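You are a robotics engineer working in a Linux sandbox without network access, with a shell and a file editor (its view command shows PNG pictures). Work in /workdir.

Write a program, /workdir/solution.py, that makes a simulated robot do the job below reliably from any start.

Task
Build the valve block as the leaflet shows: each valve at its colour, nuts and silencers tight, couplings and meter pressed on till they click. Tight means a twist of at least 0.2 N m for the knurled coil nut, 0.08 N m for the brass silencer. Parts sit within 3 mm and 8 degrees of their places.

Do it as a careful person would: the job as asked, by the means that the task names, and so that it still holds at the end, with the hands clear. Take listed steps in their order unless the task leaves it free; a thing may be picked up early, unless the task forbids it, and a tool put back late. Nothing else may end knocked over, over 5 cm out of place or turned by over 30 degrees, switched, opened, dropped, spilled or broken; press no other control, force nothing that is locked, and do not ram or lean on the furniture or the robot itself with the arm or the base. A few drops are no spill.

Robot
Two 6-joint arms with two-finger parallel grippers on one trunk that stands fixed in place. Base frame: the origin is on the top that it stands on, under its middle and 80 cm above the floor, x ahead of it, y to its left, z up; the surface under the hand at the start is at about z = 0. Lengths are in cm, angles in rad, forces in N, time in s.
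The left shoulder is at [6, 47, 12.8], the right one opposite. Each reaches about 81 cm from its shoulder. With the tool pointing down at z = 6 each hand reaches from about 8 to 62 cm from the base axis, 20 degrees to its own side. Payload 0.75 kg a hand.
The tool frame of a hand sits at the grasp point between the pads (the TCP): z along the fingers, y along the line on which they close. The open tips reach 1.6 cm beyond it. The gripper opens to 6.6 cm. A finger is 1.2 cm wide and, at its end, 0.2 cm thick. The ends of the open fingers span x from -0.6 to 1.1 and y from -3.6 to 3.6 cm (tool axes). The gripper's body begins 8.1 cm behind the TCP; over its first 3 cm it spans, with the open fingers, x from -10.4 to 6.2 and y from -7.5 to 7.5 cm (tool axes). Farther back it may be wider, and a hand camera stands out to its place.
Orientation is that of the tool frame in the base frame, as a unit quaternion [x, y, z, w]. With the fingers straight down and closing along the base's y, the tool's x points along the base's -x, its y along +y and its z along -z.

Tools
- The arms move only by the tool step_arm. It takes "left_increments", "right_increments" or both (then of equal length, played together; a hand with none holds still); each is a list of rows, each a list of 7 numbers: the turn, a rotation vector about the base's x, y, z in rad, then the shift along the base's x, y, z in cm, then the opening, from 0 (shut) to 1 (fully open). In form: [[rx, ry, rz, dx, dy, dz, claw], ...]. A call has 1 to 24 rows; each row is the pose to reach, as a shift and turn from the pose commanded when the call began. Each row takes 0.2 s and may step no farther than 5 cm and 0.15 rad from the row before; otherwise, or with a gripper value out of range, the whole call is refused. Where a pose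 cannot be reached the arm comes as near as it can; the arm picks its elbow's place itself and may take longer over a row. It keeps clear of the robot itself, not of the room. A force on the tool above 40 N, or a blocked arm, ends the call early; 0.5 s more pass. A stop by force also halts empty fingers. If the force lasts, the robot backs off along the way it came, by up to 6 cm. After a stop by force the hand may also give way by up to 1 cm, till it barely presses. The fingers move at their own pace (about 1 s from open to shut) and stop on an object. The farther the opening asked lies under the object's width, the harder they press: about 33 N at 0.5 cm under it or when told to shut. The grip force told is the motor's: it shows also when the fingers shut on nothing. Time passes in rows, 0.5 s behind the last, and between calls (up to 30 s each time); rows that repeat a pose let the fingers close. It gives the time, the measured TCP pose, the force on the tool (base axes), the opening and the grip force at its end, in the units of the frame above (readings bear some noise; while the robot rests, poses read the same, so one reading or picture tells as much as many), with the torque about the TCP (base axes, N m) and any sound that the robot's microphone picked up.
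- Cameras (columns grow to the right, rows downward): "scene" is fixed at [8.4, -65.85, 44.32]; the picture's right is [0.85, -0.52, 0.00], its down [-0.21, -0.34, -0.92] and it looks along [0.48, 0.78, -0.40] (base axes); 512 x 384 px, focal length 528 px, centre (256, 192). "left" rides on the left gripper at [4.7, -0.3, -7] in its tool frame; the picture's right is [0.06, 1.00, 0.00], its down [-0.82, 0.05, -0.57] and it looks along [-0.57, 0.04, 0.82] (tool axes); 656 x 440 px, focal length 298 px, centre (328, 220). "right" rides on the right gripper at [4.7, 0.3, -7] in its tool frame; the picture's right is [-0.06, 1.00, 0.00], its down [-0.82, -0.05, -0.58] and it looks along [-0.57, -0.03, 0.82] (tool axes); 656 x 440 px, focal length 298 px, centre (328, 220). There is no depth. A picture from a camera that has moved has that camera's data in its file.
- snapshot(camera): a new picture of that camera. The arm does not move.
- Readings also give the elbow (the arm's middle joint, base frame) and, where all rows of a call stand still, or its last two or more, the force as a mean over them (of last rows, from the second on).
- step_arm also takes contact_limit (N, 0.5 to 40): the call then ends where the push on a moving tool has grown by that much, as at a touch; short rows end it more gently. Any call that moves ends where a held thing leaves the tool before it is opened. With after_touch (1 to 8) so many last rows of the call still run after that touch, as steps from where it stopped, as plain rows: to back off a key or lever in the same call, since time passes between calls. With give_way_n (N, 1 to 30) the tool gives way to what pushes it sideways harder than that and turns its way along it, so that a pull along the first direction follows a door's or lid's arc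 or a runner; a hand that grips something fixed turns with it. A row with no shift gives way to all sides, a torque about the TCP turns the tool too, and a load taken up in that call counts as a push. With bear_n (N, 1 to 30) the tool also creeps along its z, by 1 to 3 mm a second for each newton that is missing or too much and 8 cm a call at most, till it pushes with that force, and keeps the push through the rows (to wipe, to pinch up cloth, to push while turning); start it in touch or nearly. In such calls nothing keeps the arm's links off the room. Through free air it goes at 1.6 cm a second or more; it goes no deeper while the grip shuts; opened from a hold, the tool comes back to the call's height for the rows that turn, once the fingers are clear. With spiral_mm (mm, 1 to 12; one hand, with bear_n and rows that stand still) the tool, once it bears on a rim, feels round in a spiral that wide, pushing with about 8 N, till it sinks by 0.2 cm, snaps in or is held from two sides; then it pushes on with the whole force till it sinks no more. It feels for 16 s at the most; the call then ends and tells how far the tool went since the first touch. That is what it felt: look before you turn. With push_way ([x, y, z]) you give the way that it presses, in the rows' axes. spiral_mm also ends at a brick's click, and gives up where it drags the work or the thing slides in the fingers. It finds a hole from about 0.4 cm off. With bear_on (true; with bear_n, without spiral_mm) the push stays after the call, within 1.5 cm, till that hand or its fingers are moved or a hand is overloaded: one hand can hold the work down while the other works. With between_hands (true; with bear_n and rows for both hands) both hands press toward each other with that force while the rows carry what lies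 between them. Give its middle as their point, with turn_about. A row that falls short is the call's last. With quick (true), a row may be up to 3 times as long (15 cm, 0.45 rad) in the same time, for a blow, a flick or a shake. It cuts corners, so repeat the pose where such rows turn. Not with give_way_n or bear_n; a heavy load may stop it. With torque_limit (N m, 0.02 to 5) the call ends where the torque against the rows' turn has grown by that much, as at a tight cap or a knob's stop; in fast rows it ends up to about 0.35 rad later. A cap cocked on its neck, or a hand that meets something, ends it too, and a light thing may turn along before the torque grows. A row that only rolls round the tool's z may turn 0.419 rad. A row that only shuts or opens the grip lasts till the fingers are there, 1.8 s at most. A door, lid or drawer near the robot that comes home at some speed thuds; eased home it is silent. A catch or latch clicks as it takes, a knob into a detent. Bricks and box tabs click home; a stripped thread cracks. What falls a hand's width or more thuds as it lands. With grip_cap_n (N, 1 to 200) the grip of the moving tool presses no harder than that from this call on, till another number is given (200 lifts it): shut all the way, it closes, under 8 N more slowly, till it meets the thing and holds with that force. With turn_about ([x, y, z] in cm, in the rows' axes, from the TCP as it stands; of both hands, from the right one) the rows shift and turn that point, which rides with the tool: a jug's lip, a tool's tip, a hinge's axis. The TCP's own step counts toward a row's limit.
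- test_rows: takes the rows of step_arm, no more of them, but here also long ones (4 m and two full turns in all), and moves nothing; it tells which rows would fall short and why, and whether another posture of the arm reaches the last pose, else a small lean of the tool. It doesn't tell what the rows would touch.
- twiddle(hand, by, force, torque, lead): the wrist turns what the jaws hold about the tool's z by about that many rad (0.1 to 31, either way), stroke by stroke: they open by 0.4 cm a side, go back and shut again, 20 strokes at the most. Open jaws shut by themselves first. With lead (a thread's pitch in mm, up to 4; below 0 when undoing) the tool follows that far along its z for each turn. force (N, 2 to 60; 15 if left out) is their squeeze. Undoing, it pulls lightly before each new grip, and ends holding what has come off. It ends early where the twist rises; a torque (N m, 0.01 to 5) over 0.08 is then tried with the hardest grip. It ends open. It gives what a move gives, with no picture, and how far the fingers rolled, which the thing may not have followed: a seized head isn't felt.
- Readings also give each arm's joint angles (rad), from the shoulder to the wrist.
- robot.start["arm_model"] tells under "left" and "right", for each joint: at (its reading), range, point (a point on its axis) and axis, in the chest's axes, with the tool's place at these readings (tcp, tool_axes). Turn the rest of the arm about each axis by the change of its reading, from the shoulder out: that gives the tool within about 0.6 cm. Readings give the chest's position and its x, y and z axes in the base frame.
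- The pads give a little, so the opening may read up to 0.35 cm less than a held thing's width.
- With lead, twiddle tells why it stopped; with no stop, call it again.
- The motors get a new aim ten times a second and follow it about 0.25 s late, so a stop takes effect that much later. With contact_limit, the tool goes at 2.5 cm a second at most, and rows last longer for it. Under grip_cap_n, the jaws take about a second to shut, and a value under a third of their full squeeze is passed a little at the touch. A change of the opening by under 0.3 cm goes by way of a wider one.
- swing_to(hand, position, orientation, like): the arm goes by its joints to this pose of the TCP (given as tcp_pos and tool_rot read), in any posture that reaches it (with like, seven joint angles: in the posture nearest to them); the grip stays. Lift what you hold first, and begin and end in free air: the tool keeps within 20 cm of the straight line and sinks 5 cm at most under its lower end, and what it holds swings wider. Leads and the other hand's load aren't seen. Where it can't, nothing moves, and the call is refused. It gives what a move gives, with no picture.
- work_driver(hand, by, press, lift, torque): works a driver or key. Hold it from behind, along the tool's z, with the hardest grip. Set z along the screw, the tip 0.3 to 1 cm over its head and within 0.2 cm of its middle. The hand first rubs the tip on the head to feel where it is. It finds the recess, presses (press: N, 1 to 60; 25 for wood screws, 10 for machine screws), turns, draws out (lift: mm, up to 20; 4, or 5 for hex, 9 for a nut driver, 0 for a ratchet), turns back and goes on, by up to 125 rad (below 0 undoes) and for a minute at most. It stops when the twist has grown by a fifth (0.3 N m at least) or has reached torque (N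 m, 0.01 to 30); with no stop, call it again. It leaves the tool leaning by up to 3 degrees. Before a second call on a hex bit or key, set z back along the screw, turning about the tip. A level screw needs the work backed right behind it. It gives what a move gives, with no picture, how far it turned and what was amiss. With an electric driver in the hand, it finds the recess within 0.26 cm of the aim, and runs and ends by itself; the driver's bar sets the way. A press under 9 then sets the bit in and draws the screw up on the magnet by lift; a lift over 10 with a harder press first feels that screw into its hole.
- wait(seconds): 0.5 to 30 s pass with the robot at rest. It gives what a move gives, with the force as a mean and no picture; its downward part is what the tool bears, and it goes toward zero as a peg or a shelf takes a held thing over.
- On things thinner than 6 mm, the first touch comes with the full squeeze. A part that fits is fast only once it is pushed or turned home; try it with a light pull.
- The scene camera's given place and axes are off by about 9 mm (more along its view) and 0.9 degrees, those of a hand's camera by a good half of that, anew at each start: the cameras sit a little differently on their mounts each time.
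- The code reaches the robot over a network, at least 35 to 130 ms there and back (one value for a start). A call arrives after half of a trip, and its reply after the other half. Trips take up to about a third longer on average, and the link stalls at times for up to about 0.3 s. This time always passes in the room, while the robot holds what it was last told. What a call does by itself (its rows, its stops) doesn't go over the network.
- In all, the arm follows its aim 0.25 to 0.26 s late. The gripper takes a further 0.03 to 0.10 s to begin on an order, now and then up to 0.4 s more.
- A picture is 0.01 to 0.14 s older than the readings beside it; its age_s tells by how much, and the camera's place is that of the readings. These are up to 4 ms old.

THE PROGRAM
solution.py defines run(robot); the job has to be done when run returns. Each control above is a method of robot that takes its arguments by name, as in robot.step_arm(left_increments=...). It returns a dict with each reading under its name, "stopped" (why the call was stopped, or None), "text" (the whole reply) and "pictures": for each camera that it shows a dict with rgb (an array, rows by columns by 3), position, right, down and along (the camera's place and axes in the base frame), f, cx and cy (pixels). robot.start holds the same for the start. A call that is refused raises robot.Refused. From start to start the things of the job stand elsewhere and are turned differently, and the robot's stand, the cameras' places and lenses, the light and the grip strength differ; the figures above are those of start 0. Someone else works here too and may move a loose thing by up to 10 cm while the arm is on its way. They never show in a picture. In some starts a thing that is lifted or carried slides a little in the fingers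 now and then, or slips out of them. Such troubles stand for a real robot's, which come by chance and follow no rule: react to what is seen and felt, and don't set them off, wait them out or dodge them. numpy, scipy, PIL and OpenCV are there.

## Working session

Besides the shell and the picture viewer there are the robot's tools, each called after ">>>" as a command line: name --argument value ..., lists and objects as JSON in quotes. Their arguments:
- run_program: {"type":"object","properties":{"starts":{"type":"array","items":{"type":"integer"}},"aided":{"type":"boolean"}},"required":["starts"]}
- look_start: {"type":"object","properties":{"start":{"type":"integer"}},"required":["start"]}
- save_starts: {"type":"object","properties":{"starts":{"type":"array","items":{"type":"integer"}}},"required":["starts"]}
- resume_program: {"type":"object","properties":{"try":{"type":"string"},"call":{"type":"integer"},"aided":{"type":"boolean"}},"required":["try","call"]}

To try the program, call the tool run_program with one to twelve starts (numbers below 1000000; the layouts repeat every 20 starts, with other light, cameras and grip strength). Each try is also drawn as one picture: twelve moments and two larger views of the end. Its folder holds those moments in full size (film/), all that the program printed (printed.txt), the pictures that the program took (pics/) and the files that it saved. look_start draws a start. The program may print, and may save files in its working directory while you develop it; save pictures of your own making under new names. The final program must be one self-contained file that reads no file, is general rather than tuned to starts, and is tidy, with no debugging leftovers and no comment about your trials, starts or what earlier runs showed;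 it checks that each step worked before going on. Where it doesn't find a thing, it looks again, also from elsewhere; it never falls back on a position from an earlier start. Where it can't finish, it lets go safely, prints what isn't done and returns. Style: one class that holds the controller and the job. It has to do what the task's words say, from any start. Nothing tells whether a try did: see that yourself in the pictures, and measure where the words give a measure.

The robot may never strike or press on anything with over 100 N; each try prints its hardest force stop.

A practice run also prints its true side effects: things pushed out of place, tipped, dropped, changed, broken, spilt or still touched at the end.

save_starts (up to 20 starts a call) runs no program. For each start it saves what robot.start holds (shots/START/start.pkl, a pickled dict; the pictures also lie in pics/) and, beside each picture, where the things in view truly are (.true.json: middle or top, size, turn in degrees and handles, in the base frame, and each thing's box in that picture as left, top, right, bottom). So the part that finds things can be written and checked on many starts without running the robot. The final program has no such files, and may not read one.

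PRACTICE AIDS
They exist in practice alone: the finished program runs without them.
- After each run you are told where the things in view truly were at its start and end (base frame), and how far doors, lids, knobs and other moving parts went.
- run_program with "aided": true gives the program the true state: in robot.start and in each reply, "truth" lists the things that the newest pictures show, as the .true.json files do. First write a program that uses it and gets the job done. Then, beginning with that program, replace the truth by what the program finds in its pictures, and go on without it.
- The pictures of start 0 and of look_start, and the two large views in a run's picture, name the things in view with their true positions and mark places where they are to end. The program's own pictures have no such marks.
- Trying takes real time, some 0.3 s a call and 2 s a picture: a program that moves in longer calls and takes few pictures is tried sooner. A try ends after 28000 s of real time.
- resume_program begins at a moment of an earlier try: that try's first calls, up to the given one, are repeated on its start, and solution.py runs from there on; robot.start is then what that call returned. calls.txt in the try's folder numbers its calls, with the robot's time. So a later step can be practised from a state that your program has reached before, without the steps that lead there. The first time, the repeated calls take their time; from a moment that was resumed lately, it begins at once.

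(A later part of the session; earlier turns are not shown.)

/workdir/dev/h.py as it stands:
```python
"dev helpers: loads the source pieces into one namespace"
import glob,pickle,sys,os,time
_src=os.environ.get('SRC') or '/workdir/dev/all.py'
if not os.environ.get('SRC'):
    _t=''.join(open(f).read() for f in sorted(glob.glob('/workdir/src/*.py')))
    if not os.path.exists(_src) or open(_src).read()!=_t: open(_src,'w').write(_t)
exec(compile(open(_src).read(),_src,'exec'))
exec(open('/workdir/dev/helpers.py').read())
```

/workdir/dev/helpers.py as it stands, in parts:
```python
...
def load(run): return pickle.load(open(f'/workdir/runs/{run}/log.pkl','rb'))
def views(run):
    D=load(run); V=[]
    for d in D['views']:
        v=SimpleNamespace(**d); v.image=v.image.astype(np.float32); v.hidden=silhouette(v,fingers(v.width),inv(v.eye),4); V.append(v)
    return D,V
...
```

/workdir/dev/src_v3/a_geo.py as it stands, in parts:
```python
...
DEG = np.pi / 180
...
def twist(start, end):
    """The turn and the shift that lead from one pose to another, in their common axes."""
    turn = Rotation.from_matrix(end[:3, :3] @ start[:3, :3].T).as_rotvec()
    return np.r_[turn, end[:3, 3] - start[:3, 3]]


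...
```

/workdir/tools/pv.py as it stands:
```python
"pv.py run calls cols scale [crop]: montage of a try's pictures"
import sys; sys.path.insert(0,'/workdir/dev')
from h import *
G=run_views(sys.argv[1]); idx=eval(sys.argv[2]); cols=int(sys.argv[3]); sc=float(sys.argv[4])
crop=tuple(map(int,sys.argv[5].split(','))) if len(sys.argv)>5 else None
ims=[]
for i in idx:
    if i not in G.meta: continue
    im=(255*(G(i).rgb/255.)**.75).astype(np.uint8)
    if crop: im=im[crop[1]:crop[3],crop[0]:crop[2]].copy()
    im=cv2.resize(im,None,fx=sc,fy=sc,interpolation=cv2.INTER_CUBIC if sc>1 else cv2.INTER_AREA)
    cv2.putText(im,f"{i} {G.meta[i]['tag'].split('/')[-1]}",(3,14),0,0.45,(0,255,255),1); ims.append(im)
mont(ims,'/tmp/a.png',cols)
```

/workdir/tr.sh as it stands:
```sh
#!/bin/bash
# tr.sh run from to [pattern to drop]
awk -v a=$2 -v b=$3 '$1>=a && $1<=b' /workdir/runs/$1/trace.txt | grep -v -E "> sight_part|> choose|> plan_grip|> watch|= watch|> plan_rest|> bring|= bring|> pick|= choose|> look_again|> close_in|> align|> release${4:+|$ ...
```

```bash
cd /workdir; sed -i 's/"> sight_part|/"sight_part|CHECKPOINT|stock |/' tr.sh; cat > hl.sh <<'EOF'
#!/bin/bash
# hl.sh run from to: the main lines only
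awk -v a=$2 -v b=$3 '$1>=a && $1<=b' /workdir/runs/$1/trace.txt | grep -E "> fill|= plan_grip|= close_in|PRINT|= inspect|= start_on|= feel|= plan_rest|= press|= screw|> search|> refind${4:+|$4}" | sed -E 's/ +/ /g; s/kind=//; s/ opening=[0-9.]*//; s/hand=//; s/ width=/ w/; s/ \[[0-9.]*s\]//' | uniq -f2 | cut -c1-150
EOF
chmod +x hl.sh; ./hl.sh 018_start313 47 420; ./hl.sh 018_start311 47 260
```

```text
 47 54.2 > fill gasket@(0, 6.0, 0)
 47 54.2 = plan_grip {cost=0.71 left grip=<0.30 0.00 1.40 y0 t0.0> direct=True w3.20} 
 49 69.3 = plan_grip {cost=0.74 left grip=<0.30 0.00 1.40 y0 t0.0> direct=True w3.20} 
 56 75.6 = close_in {gasket pose=<0.33 0.00 1.29 y0 t0.0> w3.10} 
 64 83.6 = feel_for_peg True 
 64 83.6 = start_on_peg True 
 71 91.8 = inspect <0.00 6.00 0.09 y1 t0.0> 
 71 91.8 PRINT gasket fitted
 71 91.8 > fill gasket@(0, -6.0, 0)
 71 91.8 = plan_grip {cost=3.15 left grip=<0.30 0.00 1.40 y0 t0.0> direct=False w3.20} 
 73 94.4 = plan_grip {cost=3.16 left grip=<0.30 0.00 1.40 y0 t0.0> direct=False w3.20} 
 77 98.4 = close_in {gasket pose=<0.25 0.00 1.41 y0 t0.0> w3.10} 
 78 100.2 = plan_rest <-15.90 -1.06 -4.50 y0 t0.0> 
 85 111.2 = plan_grip {cost=0.67 right grip=<0.30 0.00 1.58 y0 t0.0> direct=True w3.20} 
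 88 118.8 = plan_grip {cost=3.45 left grip=<0.30 0.00 1.51 y0 t0.0> direct=False w3.20} 
 91 126.7 = plan_grip {cost=0.67 right grip=<0.30 0.00 1.58 y0 t0.0> direct=True w3.20} 
 94 134.4 = plan_grip {cost=3.51 left grip=<0.30 0.00 1.54 y0 t0.0> direct=False w3.20} 
 100 146.2 = close_in {gasket pose=<0.53 0.00 1.32 y0 t0.0> w3.10} 
 101 148.0 = plan_rest <-15.89 -1.02 -4.50 y0 t0.0> 
 109 158.7 = plan_grip {cost=0.67 right grip=<0.30 0.00 1.59 y0 t0.0> direct=True w3.20} 
 112 166.3 = plan_grip {cost=3.45 left grip=<0.30 0.00 1.51 y0 t0.0> direct=False w3.20} 
 115 174.2 = plan_grip {cost=0.67 right grip=<0.30 0.00 1.58 y0 t0.0> direct=True w3.20} 
 118 181.8 = plan_grip {cost=3.48 left grip=<0.30 0.00 1.53 y0 t0.0> direct=False w3.20} 
 124 193.2 = close_in {gasket pose=<0.46 0.00 1.30 y0 t0.0> w3.10} 
 125 195.0 = plan_rest <-15.90 -1.01 -4.50 y0 t0.0> 
 131 204.1 = plan_grip {cost=0.70 right grip=<0.30 0.00 1.63 y0 t0.0> direct=True w3.20} 
 134 211.5 = plan_grip {cost=3.50 left grip=<0.30 0.00 1.54 y0 t0.0> direct=False w3.20} 
 137 219.3 = plan_grip {cost=0.67 right grip=<0.30 0.00 1.58 y0 t0.0> direct=True w3.20} 
 140 227.2 = plan_grip {cost=3.50 left grip=<0.30 0.00 1.54 y0 t0.0> direct=False w3.20} 
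 150 242.0 = close_in {gasket pose=<0.34 0.00 1.31 y0 t0.0> w3.10} 
 151 243.8 = plan_rest <-15.91 -0.98 -4.50 y0 t0.0> 
 158 252.4 = plan_grip {cost=0.66 right grip=<0.30 0.00 1.57 y0 t0.0> direct=True w3.20} 
 161 259.8 = plan_grip {cost=3.49 left grip=<0.30 0.00 1.54 y0 t0.0> direct=False w3.20} 
 164 267.6 = plan_grip {cost=0.67 right grip=<0.30 0.00 1.58 y0 t0.0> direct=True w3.20} 
 167 275.4 = plan_grip {cost=3.51 left grip=<0.30 0.00 1.55 y0 t0.0> direct=False w3.20} 
 178 290.4 = close_in {gasket pose=<0.26 0.00 1.33 y0 t0.0> w3.10} 
 179 292.2 = plan_rest <-15.92 -1.01 -4.50 y0 t0.0> 
 185 301.6 = plan_grip {cost=0.67 right grip=<0.30 0.00 1.58 y0 t0.0> direct=True w3.20} 
 188 309.1 = plan_grip {cost=3.52 left grip=<0.30 0.00 1.55 y0 t0.0> direct=False w3.20} 
 191 317.0 = plan_grip {cost=0.67 right grip=<0.30 0.00 1.58 y0 t0.0> direct=True w3.20} 
 194 324.8 = plan_grip {cost=0.69 right grip=<0.30 0.00 1.58 y0 t0.0> direct=True w3.20} 
 202 332.3 = close_in {gasket pose=<0.25 0.00 1.56 y0 t0.0> w3.10} 
 211 341.3 = feel_for_peg True 
 211 341.3 = start_on_peg True 
 218 350.5 = inspect <0.00 -6.00 0.15 y0 t0.0> 
 218 350.5 PRINT gasket fitted
 218 350.5 > fill gasket@(0, 0.0, 0)
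 218 350.5 = plan_grip {cost=0.71 left grip=<0.30 0.00 1.40 y0 t0.0> direct=True w3.20} 
 221 356.8 = plan_grip {cost=0.73 left grip=<0.30 0.00 1.40 y0 t0.0> direct=True w3.20} 
 228 363.1 = close_in {gasket pose=<0.43 0.00 1.49 y0 t0.0> w3.10} 
 240 384.9 = feel_for_peg True 
 240 384.9 = start_on_peg True 
 243 388.4 = inspect <0.00 0.01 0.02 y-1 t0.0> 
 243 388.4 PRINT gasket fitted
 243 388.4 > fill blue valve@(0, 6.0, 0.6)
 243 388.4 = plan_grip {cost=0.75 left grip=<0.30 0.00 2.45 y0 t0.0> direct=True w3.20} 
 245 393.7 = plan_grip {cost=0.78 left grip=<0.30 0.00 2.45 y0 t0.0> direct=True w3.20} 
 249 397.9 = close_in {blue valve pose=<0.36 0.00 2.52 y0 t0.0> w3.10} 
 258 408.8 = feel_for_peg True 
 258 408.8 = start_on_peg True 
 265 417.4 = inspect <0.00 6.01 0.62 y-1 t0.1> 
 265 417.4 PRINT blue valve fitted
 265 417.4 > fill red valve@(0, -6.0, 0.6)
 265 417.4 = plan_grip {cost=3.64 left grip=<0.30 0.00 2.45 y0 t0.0> direct=False w3.20} 
 267 422.5 = plan_grip {cost=3.67 left grip=<0.30 0.00 2.45 y0 t0.0> direct=False w3.20} 
 274 429.6 = close_in {red valve pose=<0.23 0.00 2.34 y0 t0.0> w3.10} 
 275 431.4 = plan_rest <-8.86 1.98 -2.20 y0 t0.0> 
 283 444.7 = plan_grip {cost=0.15 right grip=<0.30 0.00 2.45 y0 t0.0> direct=True w3.20} 
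 286 451.8 = plan_grip {cost=8.76 right grip=<0.72 -0.00 2.21 y180 t60.0> direct=False w3.20} 
 288 457.4 = plan_grip {cost=0.76 right grip=<0.30 0.00 2.45 y0 t0.0> direct=True w3.20} 
 290 462.4 = plan_grip {cost=0.22 right grip=<0.30 0.00 2.45 y0 t0.0> direct=True w3.20} 
 297 468.9 = close_in {red valve pose=<0.34 0.00 2.51 y0 t0.0> w3.10} 
 308 478.4 = feel_for_peg True 
 308 478.4 = start_on_peg True 
 315 487.1 = inspect <0.00 -6.01 0.62 y1 t0.1> 
 315 487.1 PRINT red valve fitted
 315 487.1 > fill yellow valve@(0, 0.0, 0.6)
 315 487.1 = plan_grip {cost=0.08 left grip=<0.30 0.00 2.45 y0 t0.0> direct=True w3.20} 
 318 493.2 = plan_grip {cost=0.10 left grip=<0.30 0.00 2.45 y0 t0.0> direct=True w3.20} 
 325 499.6 = close_in {yellow valve pose=<0.40 0.00 2.56 y0 t0.0> w3.10} 
 334 509.2 = feel_for_peg True 
 334 509.2 = start_on_peg True 
 343 519.4 = inspect <-0.00 0.01 0.62 y-1 t0.1> 
 343 519.4 PRINT yellow valve fitted
 343 519.4 > fill coil@(0, 6.0, 3.2)
 343 519.4 = plan_grip {cost=3.59 left grip=<0.02 -0.30 2.45 y-86 t0.0> direct=False w3.00} 
 346 526.5 = plan_grip {cost=3.73 left grip=<0.04 -0.30 2.45 y-83 t0.0> direct=False w3.00} 
 352 532.7 = close_in {coil pose=<0.33 0.00 2.26 y-83 t0.0> w2.92} 
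 353 534.5 = plan_rest <2.66 24.45 -2.20 y68 t0.0> 
 361 547.5 = plan_grip {cost=0.17 left grip=<-0.00 -0.30 2.45 y-90 t0.0> direct=True w3.00} 
 363 548.9 = plan_grip {cost=0.12 left grip=<0.29 -0.08 2.45 y-15 t0.0> direct=True w3.00} 
 367 553.2 = close_in {coil pose=<0.24 0.00 2.54 y-15 t0.0> w2.92} 
 382 565.9 = feel_for_peg True 
 382 565.9 = start_on_peg True 
 389 573.5 = inspect <0.00 6.00 3.20 y-0 t0.0> 
 389 573.5 PRINT coil fitted
 389 573.5 > fill coil@(0, -6.0, 3.2)
 389 573.5 = plan_grip {cost=3.82 right grip=<-0.06 -0.02 2.49 y15 t20.0> direct=False w3.00} 
 392 580.3 = plan_grip {cost=3.83 right grip=<-0.06 -0.02 2.49 y15 t20.0> direct=False w3.00} 
 396 584.6 = close_in {coil pose=<0.85 0.00 2.26 y15 t20.0> w2.90} 
 397 586.4 = plan_rest <12.69 -20.54 -2.20 y-0 t0.0> 
 403 597.3 = plan_grip {cost=0.37 right grip=<0.29 0.08 2.45 y15 t0.0> direct=True w3.00} 
 405 599.0 = plan_grip {cost=0.03 right grip=<0.29 0.08 2.45 y15 t0.0> direct=True w3.00} 
 409 603.1 = close_in {coil pose=<0.42 0.00 2.48 y15 t0.0> w2.90} 
 48 57.2 > fill gasket@(0, 6.0, 0)
 48 57.2 = plan_grip {cost=0.71 left grip=<0.30 0.00 1.40 y0 t0.0> direct=True w3.20} 
 50 67.5 = plan_grip {cost=0.75 left grip=<0.30 0.00 1.40 y0 t0.0> direct=True w3.20} 
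 57 74.1 = close_in {gasket pose=<0.28 0.00 1.33 y0 t0.0> w3.10} 
 66 83.6 = feel_for_peg True 
 66 83.6 = start_on_peg True 
 73 92.5 = inspect <0.00 6.00 0.07 y-2 t0.0> 
 73 92.5 PRINT gasket fitted
 73 92.5 > fill gasket@(0, -6.0, 0)
 73 92.5 = plan_grip {cost=3.15 left grip=<0.30 0.00 1.40 y0 t0.0> direct=False w3.20} 
 75 95.3 = plan_grip {cost=3.16 left grip=<0.30 0.00 1.40 y0 t0.0> direct=False w3.20} 
 83 103.0 = close_in {gasket pose=<0.19 0.00 1.18 y0 t0.0> w3.10} 
 84 104.9 PRINT gasket: there is no free spot for it
 86 108.6 > search gasket
 111 132.0 = plan_grip {cost=3.15 left grip=<0.30 0.00 1.40 y0 t0.0> direct=False w3.20} 
 114 141.6 = plan_grip {cost=3.16 left grip=<0.30 0.00 1.40 y0 t0.0> direct=False w3.20} 
 124 150.9 = close_in {gasket pose=<0.33 0.00 1.21 y0 t0.0> w3.10} 
 125 152.8 PRINT gasket: there is no free spot for it
 127 156.6 > search gasket
 152 180.1 = plan_grip {cost=3.15 left grip=<0.30 0.00 1.40 y0 t0.0> direct=False w3.20} 
 155 194.4 = plan_grip {cost=3.16 left grip=<0.30 0.00 1.40 y0 t0.0> direct=False w3.20} 
 163 201.8 = close_in {gasket pose=<0.32 0.00 1.28 y0 t0.0> w3.10} 
 164 203.6 = plan_rest <8.37 4.97 -2.28 y0 t0.0> 
 170 213.1 = plan_grip {cost=1.60 right grip=<0.30 0.00 1.58 y0 t0.0> direct=True w3.20} 
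 173 220.8 = plan_grip {cost=4.10 right grip=<0.30 0.00 1.48 y0 t0.0> direct=False w3.20} 
 180 227.6 = close_in {gasket pose=<0.44 0.00 1.34 y0 t0.0> w3.10} 
 181 229.4 = plan_rest <13.39 -13.02 -2.20 y0 t0.0> 
 187 239.3 = plan_grip {cost=0.75 right grip=<0.30 0.00 1.58 y0 t0.0> direct=True w3.20} 
 189 240.4 = plan_grip {cost=3.62 right grip=<0.30 0.00 1.53 y0 t0.0> direct=False w3.20} 
 196 247.2 = close_in {gasket pose=<0.33 0.00 1.29 y0 t0.0> w3.10} 
 197 249.1 = plan_rest <13.39 -13.02 -2.20 y0 t0.0> 
 205 259.4 = plan_grip {cost=0.76 right grip=<0.30 0.00 1.58 y0 t0.0> direct=True w3.20} 
 207 260.5 = plan_grip {cost=3.67 right grip=<0.30 0.00 1.58 y0 t0.0> direct=False w3.20} 
 213 266.6 = close_in {gasket pose=<0.46 0.00 1.51 y0 t0.0> w3.10} 
 214 268.4 = plan_rest <13.39 -13.02 -2.20 y0 t0.0> 
 221 277.2 = plan_grip {cost=0.79 right grip=<0.30 0.00 1.58 y0 t0.0> direct=True w3.20} 
 223 278.3 = plan_grip {cost=0.68 right grip=<0.30 0.00 1.58 y0 t0.0> direct=True w3.20} 
 227 282.7 = close_in {gasket pose=<0.32 0.00 1.69 y0 t0.0> w3.10} 
 236 291.5 = feel_for_peg True 
 236 291.5 = start_on_peg True 
 243 300.0 = inspect <0.00 -6.00 0.04 y1 t0.0> 
 243 300.0 PRINT gasket fitted
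 243 300.0 > fill gasket@(0, 0.0, 0)
 243 300.0 = plan_grip {cost=3.15 left grip=<0.30 0.00 1.40 y0 t0.0> direct=False w3.20} 
 246 306.2 = plan_grip {cost=3.16 left grip=<0.30 0.00 1.40 y0 t0.0> direct=False w3.20} 
 254 313.7 = close_in {gasket pose=<0.20 0.00 1.29 y0 t0.0> w3.10} 
 255 315.6 = plan_rest <10.67 5.06 -2.20 y0 t0.0> 
```

```bash
cd /workdir; f() { awk -v a=$2 -v b=$3 '$1>=a && $1<=b' runs/018_start$1/trace.txt | grep -E "= sight_part|note close|step" | sed -E 's/ +/ /g' | cut -c1-130; echo; }; f 311 170 174;  f 311 187 191; f 313 85 95; f 313 283 290; python tools/pv.py 018_start313 "[88,91,94,286]" 2 1 0,0,656,440
```

```text
 170 213.1 step l 8 <8.63 4.75 3.95 y-1 t1.0> F [1.9, -1.5, -5.0] Mz -0.03 w 4.61 q6 1.01/1.01 
 171 217.0 step l 16 <-3.48 43.22 21.89 y-0 t2.9> F [3.9, -2.8, 2.7] Mz 0.04 w 4.61 q6 0.48/0.50 
 172 220.8 step r 16 <8.59 4.63 4.72 y1 t0.5> F [9.8, 15.0, 1.0] Mz 0.0 w 5.18 q6 1.09/1.09 
 173 220.8 = sight_part {pose=<8.27 4.68 -2.06 y0 t6.1> score=0.79 count=130.00 level=-2.20 merit=0.79} 
 174 222.3 step r 3 <9.29 4.26 2.21 y-0 t5.7> F [-6.7, -10.3, 1.0] Mz 0.02 w 5.18 q6 1.05/1.04 

 187 239.3 step r 8 <13.47 -13.18 4.50 y0 t4.9> F [-0.2, -0.5, -5.3] Mz -0.05 w 4.61 q6 0.75/0.75 
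 188 240.4 step r 2 <13.86 -12.80 5.06 y0 t0.3> F [9.8, 8.4, -0.5] Mz 0.0 w 5.18 q6 0.78/0.79 
 189 240.4 = sight_part {pose=<13.29 -13.07 -2.00 y1 t8.4> score=0.80 count=129.00 level=-2.20 merit=0.80} 
 190 241.9 step r 3 <13.83 -13.24 2.02 y1 t8.5> F [-8.1, -6.2, -0.3] Mz 0.01 w 5.18 q6 0.68/0.68 
 191 242.8 step r 1 <13.97 -13.30 2.02 y1 t8.7> F [-8.4, -6.0, 0.6] Mz 0.08 w 5.18 q6 0.68/0.67 

 85 111.2 step l 8 <-15.59 -1.00 2.12 y-1 t0.7> F [-0.1, -2.2, -5.3] Mz -0.01 w 4.6 q6 1.40/1.39 
 86 115.0 step l 16 <-8.16 37.85 21.81 y-1 t1.8> F [4.1, -2.9, 3.3] Mz 0.05 w 4.6 q6 0.51/0.52 
 87 118.8 step r 16 <-15.74 -1.51 2.38 y0 t0.9> F [0.0, 2.0, 4.3] Mz -0.01 w 5.2 q6 1.35/1.34 
 88 118.8 = sight_part {pose=<-15.96 -1.28 -4.27 y0 t9.4> score=0.63 count=140.00 level=-4.50 merit=0.63} 
 89 122.9 step r 15 <-8.97 -38.05 21.24 y-0 t1.6> F [4.2, 3.8, 3.2] Mz -0.03 w 5.2 q6 0.49/0.48 
 90 126.7 step l 16 <-15.20 -0.98 2.03 y0 t9.2> F [0.6, -0.1, 3.0] Mz -0.04 w 5.2 q6 1.32/1.31 
 91 126.7 = sight_part {pose=<-15.98 -1.13 -4.47 y-0 t1.3> score=0.78 count=140.00 level=-4.50 merit=0.78} 
 92 130.8 step l 16 <-8.28 37.57 21.44 y-1 t1.5> F [4.0, -3.0, 2.3] Mz 0.03 w 5.2 q6 0.52/0.52 
 93 134.4 step r 15 <-15.93 -1.74 2.25 y0 t1.2> F [-0.1, 1.3, 3.8] Mz -0.02 w 5.2 q6 1.35/1.34 
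 94 134.4 = sight_part {pose=<-15.91 -1.29 -4.32 y0 t7.9> score=0.67 count=140.00 level=-4.50 merit=0.67} 
 95 138.7 step r 15 <-9.00 -38.12 20.96 y-0 t1.1> F [3.5, 2.6, 2.8] Mz -0.05 w 5.2 q6 0.49/0.48 

 283 444.7 step l 8 <-8.45 1.80 5.35 y-0 t0.1> F [0.6, -2.1, -4.0] Mz 0.03 w 4.6 q6 1.24/1.24 
 284 448.2 step l 14 <-8.23 37.60 21.67 y-1 t1.9> F [3.6, -1.9, 3.3] Mz 0.04 w 4.6 q6 0.52/0.52 
 285 451.8 step r 15 <-8.97 1.62 5.17 y0 t1.1> F [1.2, 1.1, 3.1] Mz 0.0 w 5.2 q6 1.23/1.23 
 286 451.8 = sight_part {pose=<-9.15 3.27 0.31 y102 t96.1> score=0.76 count=117.00 level=-2.20 merit=0.68} 
 287 457.4 step r 22 <-10.18 -2.15 5.08 y-86 t36.0> F [0.0, 1.3, 4.3] Mz 0.07 w 5.2 q6 2.53/2.46 
 288 457.4 = sight_part {pose=<-8.61 1.59 -2.16 y-1 t1.4> score=0.90 count=150.70 level=-2.20 merit=0.90} 
 289 462.4 step r 21 <-9.03 2.10 5.10 y2 t3.1> F [1.1, 0.8, 3.9] Mz 0.0 w 5.2 q6 1.17/1.16 
 290 462.4 = sight_part {pose=<-8.71 1.70 -2.09 y-0 t3.8> score=0.73 count=151.30 level=-2.20 merit=0.73} 
```

View /tmp/a.png

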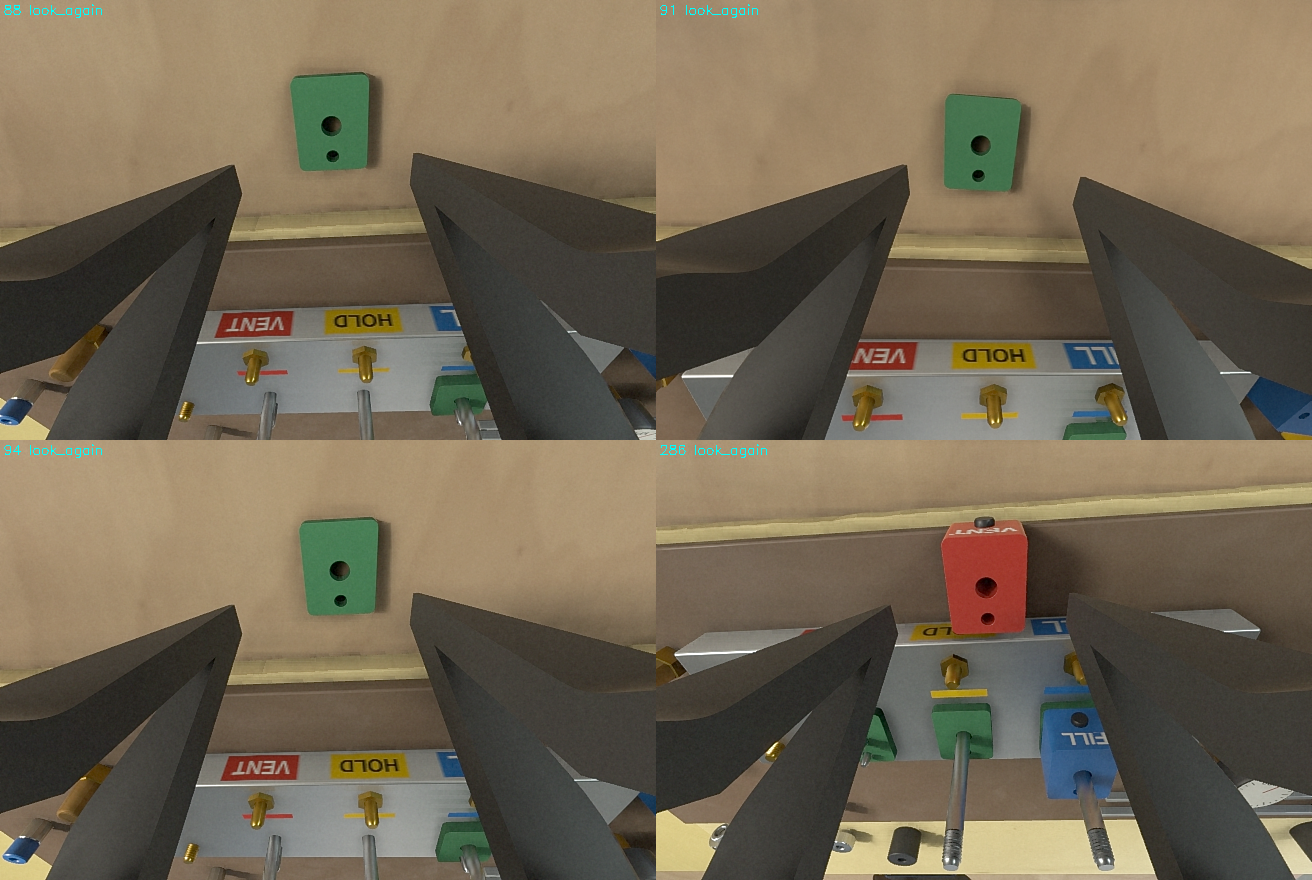

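```bash
cd /workdir; ./tr.sh 018_start302 412 419 | cut -c1-150; echo; ./tr.sh 018_start319 308 313| cut -c1-150; echo; ./tr.sh 018_start308 120 132| cut -c1-150; echo; ./tr.sh 018_start306 156 166| cut -c1-150; echo;  ./tr.sh 018_start310 252 263| cut -c1-150
```

```text
 412 512.4 = plan_grip {cost=6.51 hand=right grip=<-1.01 0.05 1.69 y177 t60.0> direct=False width=3.00 opening=5.00} 
 413 515.6 step r 11 <15.22 -9.95 4.26 y2 t29.9> F [0.5, 0.4, 3.1] Mz -0.1 w 5.0 q6 0.93/0.94 
 414 515.6 = plan_grip {cost=6.14 hand=right grip=<-1.02 -0.03 1.69 y-178 t60.0> direct=False width=3.00 opening=5.00} 
 415 517.1 step r 3 <16.34 -9.84 1.40 y3 t29.9> F [-5.8, -5.0, 1.3] Mz -0.09 w 5.0 q6 0.93/0.94 
 416 518.5 step r 4 <17.75 -9.69 -0.64 y3 t30.1> F [-7.5, -5.7, 2.0] Mz -0.18 w 5.0 q6 0.94/0.95 
 417 518.5 note close 0.71 <19.41 -9.63 -1.62 y-177 t89.6>
 418 519.8 step r 1 <17.90 -9.68 -0.62 y3 t30.2> F [-6.0, -6.1, 1.0] Mz 0.04 w 2.83 q6 0.94/0.95 
 418 519.8 = close_in {kind=coil pose=<-0.99 0.00 1.66 y-178 t60.0> width=2.83} 
 419 521.6 step r 6 <17.90 -9.55 3.63 y2 t29.8> F [1.2, 2.4, -5.3] Mz 0.07 w 0.0 q6 0.87/0.87 
 419 521.6 ! pick Setback('it slipped out of the fingers')
 419 521.6 ! bring Setback('it slipped out of the fingers')
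 419 521.6 PRINT coil: it slipped out of the fingers
 419 521.6 > let_go coil@(0, 0.0, 3.2) False

 308 400.0 step r 4 <16.88 2.30 -0.75 y13 t11.6> F [-5.4, -6.2, 2.2] Mz 0.0 w 5.03 q6 0.72/0.72 
 309 401.1 step r 1 <16.98 2.42 -0.36 y13 t11.8> F [0.6, -0.3, -1.5] Mz -0.05 w 5.03 q6 0.72/0.72 
 310 401.1 note close 0.80 <16.37 2.54 -2.61 y18 t21.5>
 311 402.3 step r 1 <17.09 2.47 -0.32 y13 t12.2> F [6.0, 5.8, 0.2] Mz 0.02 w 2.91 q6 0.72/0.72 
 311 402.3 = close_in {kind=coil pose=<0.99 -0.00 2.17 y-1 t30.0> width=2.91} 
 312 404.1 step r 6 <17.06 2.44 3.16 y13 t11.5> F [1.7, 2.2, -6.5] Mz -0.02 w 2.91 q6 0.72/0.70 
 312 404.1 = pick (right, False) 
 312 404.1 > put_down right coil@(0, -6.0, 3.2)
 312 404.1 = plan_rest <11.47 -20.43 -2.20 y16 t0.0> 
 313 406.8 step r 17 <17.76 -5.19 14.05 y12 t19.5> F [-8.1, -6.5, -2.7] Mz -0.01 w 0.0 q6 0.67/0.67 row 10 : the held thing left the tool
 313 406.8 ! put_down Setback('it slipped out of the fingers')
 313 406.8 ! bring Setback('it slipped out of the fingers')
 313 406.8 PRINT coil: it slipped out of the fingers
 313 406.8 > let_go coil@(0, -6.0, 3.2) False

 120 147.5 step l 12 {'contact_limit': 20} <0.28 0.08 3.10 y-0 t0.2> F [1.3, -2.1, 4.7] Mz -0.03 w 3.09 q6 1.07/1.06 
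 121 147.5 held <0.27 0.00 1.40 y-0 t0.0> part at <0.00 0.05 1.69 y-0 t0.3> drift [-0.01 -0.03 -0.01] TRUE [30.0, 5.1, 6.5] y-90.0 t0 foot 1.70
 122 149.0 step l 3 {'contact_limit': 20} <0.25 0.05 2.05 y-0 t0.4> F [2.5, -3.8, 4.8] Mz -0.06 w 3.09 q6 1.06/1.06 
 123 149.0 held <0.26 0.00 1.40 y-0 t0.0> part at <0.02 0.05 0.62 y0 t0.4> drift [ 0.03 0. -0.02] TRUE [30.0, 5.1, 5.4] y-90.0 t1 foot 0.60
 123 149.0 = slide_home True 
 124 150.6 step l 3 <0.05 0.19 1.62 y-0 t0.4> F [1.3, -1.4, 5.0] Mz -0.03 w 4.59 q6 1.07/1.06 
 125 152.9 step l 8 <-0.06 0.38 6.30 y-0 t1.7> F [0.6, -1.4, -5.9] Mz -0.03 w 4.59 q6 1.07/1.06 
 125 152.9 > inspect left gasket@(0, 0.0, 0)
 126 152.9 note inspect 0.75 <-0.00 -0.00 0.01 y-0 t0.0>
 126 152.9 = inspect <-0.00 -0.00 0.01 y-0 t0.0> 
 126 152.9 = fill True [1.4s]
 126 152.9 PRINT gasket fitted
 126 152.9 > fill blue valve@(0, 6.0, 0.6)
 126 152.9 = plan_grip {cost=0.40 hand=left grip=<0.30 0.00 2.45 y0 t0.0> direct=True width=3.20 opening=5.20} 
 127 156.3 step l 12 <-3.49 18.76 6.48 y29 t0.6> F [-0.3, -0.6, 4.3] Mz -0.02 w 5.19 q6 1.38/1.38 
 128 156.3 = plan_grip {cost=0.41 hand=left grip=<0.30 0.00 2.45 y0 t0.0> direct=True width=3.20 opening=5.20} 
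 129 158.0 step l 4 <-3.87 18.73 2.97 y29 t0.5> F [1.1, -0.1, 4.1] Mz -0.04 w 5.19 q6 1.39/1.37 
 130 159.4 step l 4 <-3.48 18.16 1.80 y28 t2.8> F [-3.3, 4.7, 33.3] Mz -0.16 w 5.07 q6 1.37/1.36 
 131 160.3 step l 1 <-3.53 18.24 1.84 y28 t3.0> F [4.8, -6.9, 5.4] Mz 0.0 w 5.22 q6 1.37/1.36 
 132 160.3 note close 0.06 <-3.71 18.16 -2.20 y36 t0.9>
 132 160.3 ! close_in Setback("it isn't between the fingers")
 132 160.3 ! pick Setback("it isn't between the fingers")
 132 160.3 ! bring Setback("it isn't between the fingers")
 132 160.3 PRINT blue valve: it isn't between the fingers
 132 160.3 > let_go blue valve@(0, 6.0, 0.6) False

 156 194.9 step r 1 <0.35 6.00 8.61 y-0 t0.3> F [8.6, 13.1, 2.3] Mz -0.01 w 3.09 q6 0.98/0.97 
 157 195.8 step r 1 <0.34 5.85 8.62 y0 t0.6> F [9.0, 11.2, 1.1] Mz 0.02 w 3.09 q6 0.97/0.97 
 158 196.6 step r 1 <0.34 6.04 8.77 y0 t0.2> F [6.0, 7.9, -0.5] Mz 0.02 w 3.09 q6 0.97/0.97 
 159 196.6 held <0.28 -0.00 1.50 y0 t0.0> part at <0.02 6.05 7.24 y0 t0.2> drift [-0.03 0.01 -0.03] TRUE [35.1, -4.0, 12.1] y-90.0 t0 foot 7.20
 159 196.6 > feel_for_peg right gasket@(0, 6.0, 0) <0.00 6.00 7.42 y0 t0.0> 4
 160 198.1 step r 4 <0.30 5.98 8.26 y0 t0.2> F [7.3, 10.9, 1.8] Mz 0.0 w 3.09 q6 0.97/0.97 
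 161 210.7 step r 2 {'bear_n': 6, 'spiral_mm': 4} <0.30 5.99 1.58 y0 t1.7> F [0.6, 1.0, 5.7] Mz 0.0 w 3.09 q6 0.97/0.97 
 162 210.7 held <0.28 0.00 1.50 y0 t0.0> part at <0.06 6.04 0.05 y0 t1.7> drift [ 0.01 0.01 -0.02] TRUE [35.1, -4.0, 4.8] y-90.0 t1 foot 0.00
 163 211.9 step r 1 <0.35 6.00 1.56 y-0 t0.7> F [-4.1, -7.7, 6.3] Mz 0.06 w 3.09 q6 0.98/0.97 
 163 211.9 = feel_for_peg True 
 163 211.9 = start_on_peg True 
 163 211.9 > slide_home right gasket@(0, 6.0, 0)
 163 211.9 = slide_home True 
 164 213.7 step r 3 <0.28 6.22 1.58 y0 t1.1> F [4.1, 6.6, 0.8] Mz -0.04 w 4.58 q6 0.98/0.97 
 165 215.9 step r 8 <0.06 5.95 5.95 y-0 t0.8> F [1.0, 1.3, -5.2] Mz 0.0 w 4.59 q6 0.98/0.97 
 165 215.9 > inspect right gasket@(0, 6.0, 0)
 166 215.9 note inspect 0.47 <-0.00 6.00 0.47 y-0 t0.0>
 166 215.9 = inspect <-0.00 6.00 0.47 y-0 t0.0> 
 166 215.9 PRINT gasket: it isn't home
 166 215.9 > let_go gasket@(0, 6.0, 0) True

 252 361.8 step l 3 <-18.68 9.48 -3.13 y-0 t0.3> F [0.1, -0.6, 2.3] Mz -0.01 w 4.59 q6 1.39/1.38 
 253 364.0 step l 8 <-18.60 9.69 1.82 y-0 t0.6> F [0.6, -1.1, -6.0] Mz -0.04 w 4.59 q6 1.39/1.38 
 253 364.0 = plan_grip {cost=0.68 hand=right grip=<0.30 0.00 1.45 y0 t0.0> direct=True width=3.20 opening=5.20} 
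 253 364.0 > park left
 254 367.9 step l 16 <-13.24 47.69 21.89 y-0 t1.9> F [4.2, -3.3, 3.7] Mz 0.04 w 4.59 q6 0.56/0.54 
 255 371.7 step r 16 <-18.77 9.23 2.32 y0 t0.7> F [0.0, 1.1, 2.8] Mz 0.01 w 5.19 q6 1.30/1.30 
 256 371.7 = plan_grip {cost=0.68 hand=right grip=<0.30 0.00 1.58 y0 t0.0> direct=True width=3.20 opening=5.20} 
 257 373.2 step r 3 <-18.70 9.29 -0.58 y-0 t0.6> F [0.7, 1.3, 4.3] Mz 0.01 w 5.19 q6 1.30/1.31 
 258 374.6 step r 4 <-18.78 9.30 -3.04 y-0 t0.2> F [1.2, 1.1, 8.0] Mz 0.02 w 5.16 q6 1.30/1.30 
 259 375.4 step r 1 <-18.78 9.31 -3.04 y-0 t0.2> F [-1.2, -4.0, 5.7] Mz -0.06 w 5.16 q6 1.31/1.30 
 260 376.2 step r 1 <-18.77 9.31 -3.03 y-0 t0.3> F [-2.0, -12.1, 4.5] Mz -0.04 w 5.13 q6 1.30/1.30 
 261 377.0 step r 1 <-18.77 9.32 -3.03 y-0 t0.3> F [-1.5, -9.5, 0.9] Mz -0.02 w 5.16 q6 1.30/1.30 
 262 377.8 step r 1 <-18.69 9.50 -3.06 y-0 t0.1> F [-1.2, -5.4, 1.8] Mz 0.05 w 5.19 q6 1.30/1.30 
 263 377.8 note close 0.02 <-19.04 8.77 -4.50 y-4 t0.7>
 263 377.8 ! close_in Setback("it isn't between the fingers")
 263 377.8 ! pick Setback("it isn't between the fingers")
 263 377.8 ! bring Setback("it isn't between the fingers")
 263 377.8 PRINT gasket: it isn't between the fingers
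 263 377.8 > let_go gasket@(0, 0.0, 0) False
```

```bash
cd /workdir; cat > tools/drift.py <<'EOF'
exec(open('/workdir/dev/h.py').read())
for r in sorted(glob.glob('/workdir/runs/'+sys.argv[1]+'*')):
    L=pickle.load(open(r+'/views.pkl','rb'))['views']; T=[l.split() for l in open(r+'/trace.txt') if '> fill' in l]
    out=[];prev=None
    for t,nxt in zip(T,T[1:]+[[99999]]):
        V=[m for m in L if int(t[0])<m['n']<=int(nxt[0])]
        if not V: continue
        b0=inv(V[0]['base']) if prev is None else prev; b=inv(V[-1]['base']); prev=b; d=twist(b0,b)
        if norm(d[3:5])>float(sys.argv[2]) or abs(d[2])>2*DEG: out.append(f"{t[4][:3]}({d[3]:.1f},{d[4]:.1f},{d[2]/DEG:.0f})")
    print(r[-3:],*out)
EOF
python tools/drift.py 017 0.5; python tools/drift.py 018 0.7
```

```text
200
201 nut(-0.1,-0.7,-1)
202
203 nut(-0.5,0.2,-2)
204
205
206
210 nut(-0.4,-0.4,-2)
211 sil(-0.5,-0.4,-1)
212 nut(0.7,0.8,1)
213
216 sil(-0.8,-0.5,-2)
300 nut(2.5,-0.2,-7) nut(0.5,1.0,-1) nut(2.8,-2.9,-5) sil(-2.1,-2.5,-6)
302 nut(1.0,-0.5,-4) nut(-0.1,-0.7,-6) sil(-1.5,1.1,-4) sil(0.7,0.5,-0)
303 nut(2.6,-1.3,-9) nut(-1.9,-0.7,-2) nut(3.7,-1.8,-11)
305 nut(4.1,-3.0,-16) nut(0.2,-0.4,-3) nut(-0.7,0.7,1)
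306 nut(-4.5,-4.6,12) nut(-0.0,-1.1,0) nut(-2.5,-1.3,17) sil(0.3,-0.6,-4)
308 nut(4.4,-7.1,-16) nut(-2.2,-4.5,-8) nut(-2.6,-5.1,-6) cou(3.5,2.0,3)
310 nut(-1.5,-4.4,-0) nut(-1.1,-5.3,-3) nut(-0.3,-1.0,-1) cou(1.3,0.2,2)
311 nut(1.1,-6.8,-6) nut(-1.0,-3.1,-1) nut(-0.9,-3.4,-1) cou(0.7,-0.4,-0)
312 nut(2.0,-1.0,-6) nut(0.0,-1.0,-1) sil(-1.5,-1.3,-6)
313 nut(2.6,-2.5,-9) nut(-2.4,-3.7,-3) nut(-2.4,-7.7,-7) cou(-0.5,-1.4,-1)
315 nut(4.2,-0.9,-15) nut(-1.3,-1.8,-3) nut(1.5,-0.9,-3) sil(-0.2,-0.9,-1)
319 nut(0.6,-7.1,-8) nut(-2.8,-9.4,-9) nut(-1.2,-5.1,-12)
```

```bash
cd /workdir; ./tr.sh 018_start305 740 771 "note|regrip|wind_back" | cut -c1-170; grep -h "stops so far" runs/018_start311/trace.txt | grep "row " | sed -E 's/ +/ /g' | grep -v "held thing\|torque grew" | cut -c1-170
```

```text
 740 1057.5 step l 24 {'torque_limit': 0.15000000000000002} <0.04 0.08 7.72 y-65 t2.8> F [3.0, -4.6, 5.6] Mz -0.04 w 2.43 q6 -0.52/-0.52 row 19 : the torque grew by the a
 740 1057.5 > tighten left 0.20
 741 1059.3 step l 6 <0.04 0.06 7.72 y-69 t2.9> F [3.8, -5.2, 3.5] Mz 0.07 w 2.43 q6 -0.59/-0.61 
 742 1061.1 step l 6 <0.03 0.05 7.72 y-74 t2.9> F [0.8, -1.9, 2.9] Mz 0.08 w 2.43 q6 -0.68/-0.70 
 743 1062.9 step l 6 <0.02 0.02 7.72 y-79 t3.1> F [3.2, -4.9, 1.9] Mz 0.05 w 2.43 q6 -0.77/-0.79 
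 744 1064.7 step l 6 <0.00 0.01 7.72 y-84 t3.5> F [1.8, -2.3, 0.9] Mz 0.02 w 2.43 q6 -0.87/-0.88 
 744 1064.7 = tighten False 
 745 1067.5 step l 11 {'torque_limit': 0.15000000000000002} <-0.29 0.30 7.77 y163 t3.6> F [-8.0, 10.4, 0.1] Mz 0.04 w 2.46 q6 -2.83/-2.85 
 746 1068.5 step l 1 <0.11 -0.11 7.77 y163 t3.8> F [-3.8, 5.0, -0.8] Mz -0.02 w 4.05 q6 -2.84/-2.85 
 747 1072.3 step l 15 <0.34 -0.15 7.44 y129 t3.3> F [-6.4, 8.6, -1.5] Mz -0.05 w 4.05 q6 2.86/2.85 
 748 1073.1 step l 1 <0.10 -0.24 6.79 y129 t1.5> F [8.1, -11.7, -0.3] Mz 0.02 w 4.05 q6 2.88/2.88 
 749 1073.9 step l 1 <0.03 0.01 7.54 y129 t0.4> F [8.0, -11.2, 1.0] Mz -0.02 w 4.05 q6 2.89/2.88 
 750 1074.7 step l 1 <0.01 0.02 7.60 y129 t0.3> F [4.8, -9.3, -0.9] Mz 0.0 w 4.05 q6 2.89/2.88 
 751 1075.5 step l 1 <0.11 0.16 7.71 y129 t0.3> F [6.8, -10.4, -0.8] Mz -0.01 w 4.05 q6 2.89/2.88 
 753 1076.8 step l 1 <0.06 0.16 7.78 y129 t0.5> F [7.6, -11.1, -0.1] Mz 0.01 w 2.43 q6 2.89/2.88 
 753 1076.8 = close_in {kind=nut pose=<0.10 0.00 1.91 y129 t0.0> width=2.43} 
 754 1083.0 step l 24 {'torque_limit': 0.15000000000000002} <-0.10 -0.08 7.82 y-132 t2.2> F [2.5, -6.3, 0.3] Mz 0.02 w 2.43 q6 -1.66/-1.66 
 755 1084.8 step l 6 {'torque_limit': 0.15000000000000002} <-0.13 0.15 7.77 y161 t0.6> F [-4.0, 4.9, -4.3] Mz 0.0 w 2.43 q6 -2.84/-2.85 
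 756 1085.8 step l 1 <-0.09 0.08 7.77 y161 t0.4> F [2.3, -2.8, -0.2] Mz 0.03 w 4.02 q6 -2.85/-2.85 
 757 1089.5 step l 15 <-0.05 0.19 8.16 y127 t0.6> F [-5.4, 9.1, -1.9] Mz -0.04 w 4.02 q6 2.85/2.85 
 758 1090.3 step l 1 <0.01 0.04 7.60 y127 t0.2> F [0.1, -0.3, 3.5] Mz -0.03 w 4.02 q6 2.85/2.84 
 759 1091.1 step l 1 <-0.08 0.02 7.82 y127 t0.2> F [-2.8, 4.1, -3.4] Mz 0.02 w 4.02 q6 2.85/2.83 
 761 1092.2 step l 1 <0.06 0.05 7.83 y127 t0.1> F [3.9, -5.5, 0.3] Mz 0.04 w 2.46 q6 2.84/2.83 
 761 1092.2 = close_in {kind=nut pose=<0.10 -0.00 2.01 y127 t0.0> width=2.46} 
 762 1098.4 step l 24 {'torque_limit': 0.15000000000000002} <0.25 0.07 7.74 y-130 t2.0> F [-5.2, 6.5, -0.2] Mz 0.25 w 2.49 q6 -1.64/-1.67 
 763 1100.2 step l 6 {'torque_limit': 0.15000000000000002} <0.34 -0.11 7.83 y164 t1.0> F [-4.0, 4.4, 0.1] Mz 0.48 w 2.07 q6 -2.79/-2.85 
 764 1101.2 step l 1 <-0.26 0.11 7.83 y161 t0.6> F [-2.6, 5.2, -1.4] Mz 0.02 w 3.96 q6 -2.85/-2.85 
 765 1104.8 step l 15 <-0.55 -0.26 7.36 y119 t0.7> F [-3.3, 7.1, -6.5] Mz -1.23 w 3.99 q6 2.73/2.85 
 766 1105.6 step l 1 <-0.54 -0.24 7.37 y119 t1.3> F [-8.2, 10.5, 0.8] Mz -1.15 w 3.99 q6 2.73/2.83 
 767 1106.4 step l 1 <-0.32 -0.27 7.43 y120 t0.8> F [-6.9, 8.1, -7.9] Mz -0.92 w 3.99 q6 2.73/2.81 
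 768 1107.4 step l 1 <-0.28 -0.30 7.44 y120 t0.7> F [-0.7, -3.4, -4.5] Mz -0.71 w 3.99 q6 2.73/2.80 
 769 1108.2 step l 1 <-0.24 -0.30 7.44 y120 t0.6> F [3.2, -10.8, -0.8] Mz -0.6 w 3.99 q6 2.73/2.78 
 770 1108.2 ! close_in Setback("it isn't between the fingers")
 770 1108.2 ! screw_home Setback("it isn't between the fingers")
 770 1108.2 PRINT nut: it isn't between the fingers
 770 1108.2 > let_go nut@(0, 0.0, 5.8) True
 771 1109.8 step l 3 <1.02 1.15 7.63 y125 t0.1> F [0.6, -0.5, -4.0] Mz 0.0 w 5.49 q6 2.78/2.78 
1226 1721.0 step r 4 <-1.24 -15.08 1.51 y73 t10.7> F [1.1, 0.5, 4.2] Mz 0.05 w 3.64 q6 -0.47/-0.47 stopped in row 4 (right hand): the force on the tool passed its limit a
1227 1722.0 step r 1 <-1.22 -15.03 1.51 y73 t10.7> F [0.2, -0.4, 3.6] Mz 0.03 w 3.64 q6 -0.47/-0.47 stopped in row 1 (right hand): the force on the tool passed its limit 
1229 1723.3 step r 1 <-1.21 -15.01 1.50 y73 t10.8> F [0.0, -0.5, 3.9] Mz 0.02 w 3.64 q6 -0.47/-0.47 stopped in row 1 (right hand): the force on the tool passed its limit 
1231 1724.5 step r 1 <-1.18 -14.98 1.50 y74 t10.9> F [1.0, 0.0, 3.4] Mz 0.01 w 3.64 q6 -0.48/-0.48 stopped in row 1 (right hand): the force on the tool passed its limit a
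1298 1828.3 step r 2 {'bear_n': 6, 'spiral_mm': 4} <-1.30 11.82 3.67 y-16 t1.1> F [4.0, 10.5, 6.3] Mz 0.02 w 3.85 q6 1.62/1.62 stopped in row 2 (right hand): it sank and 
```

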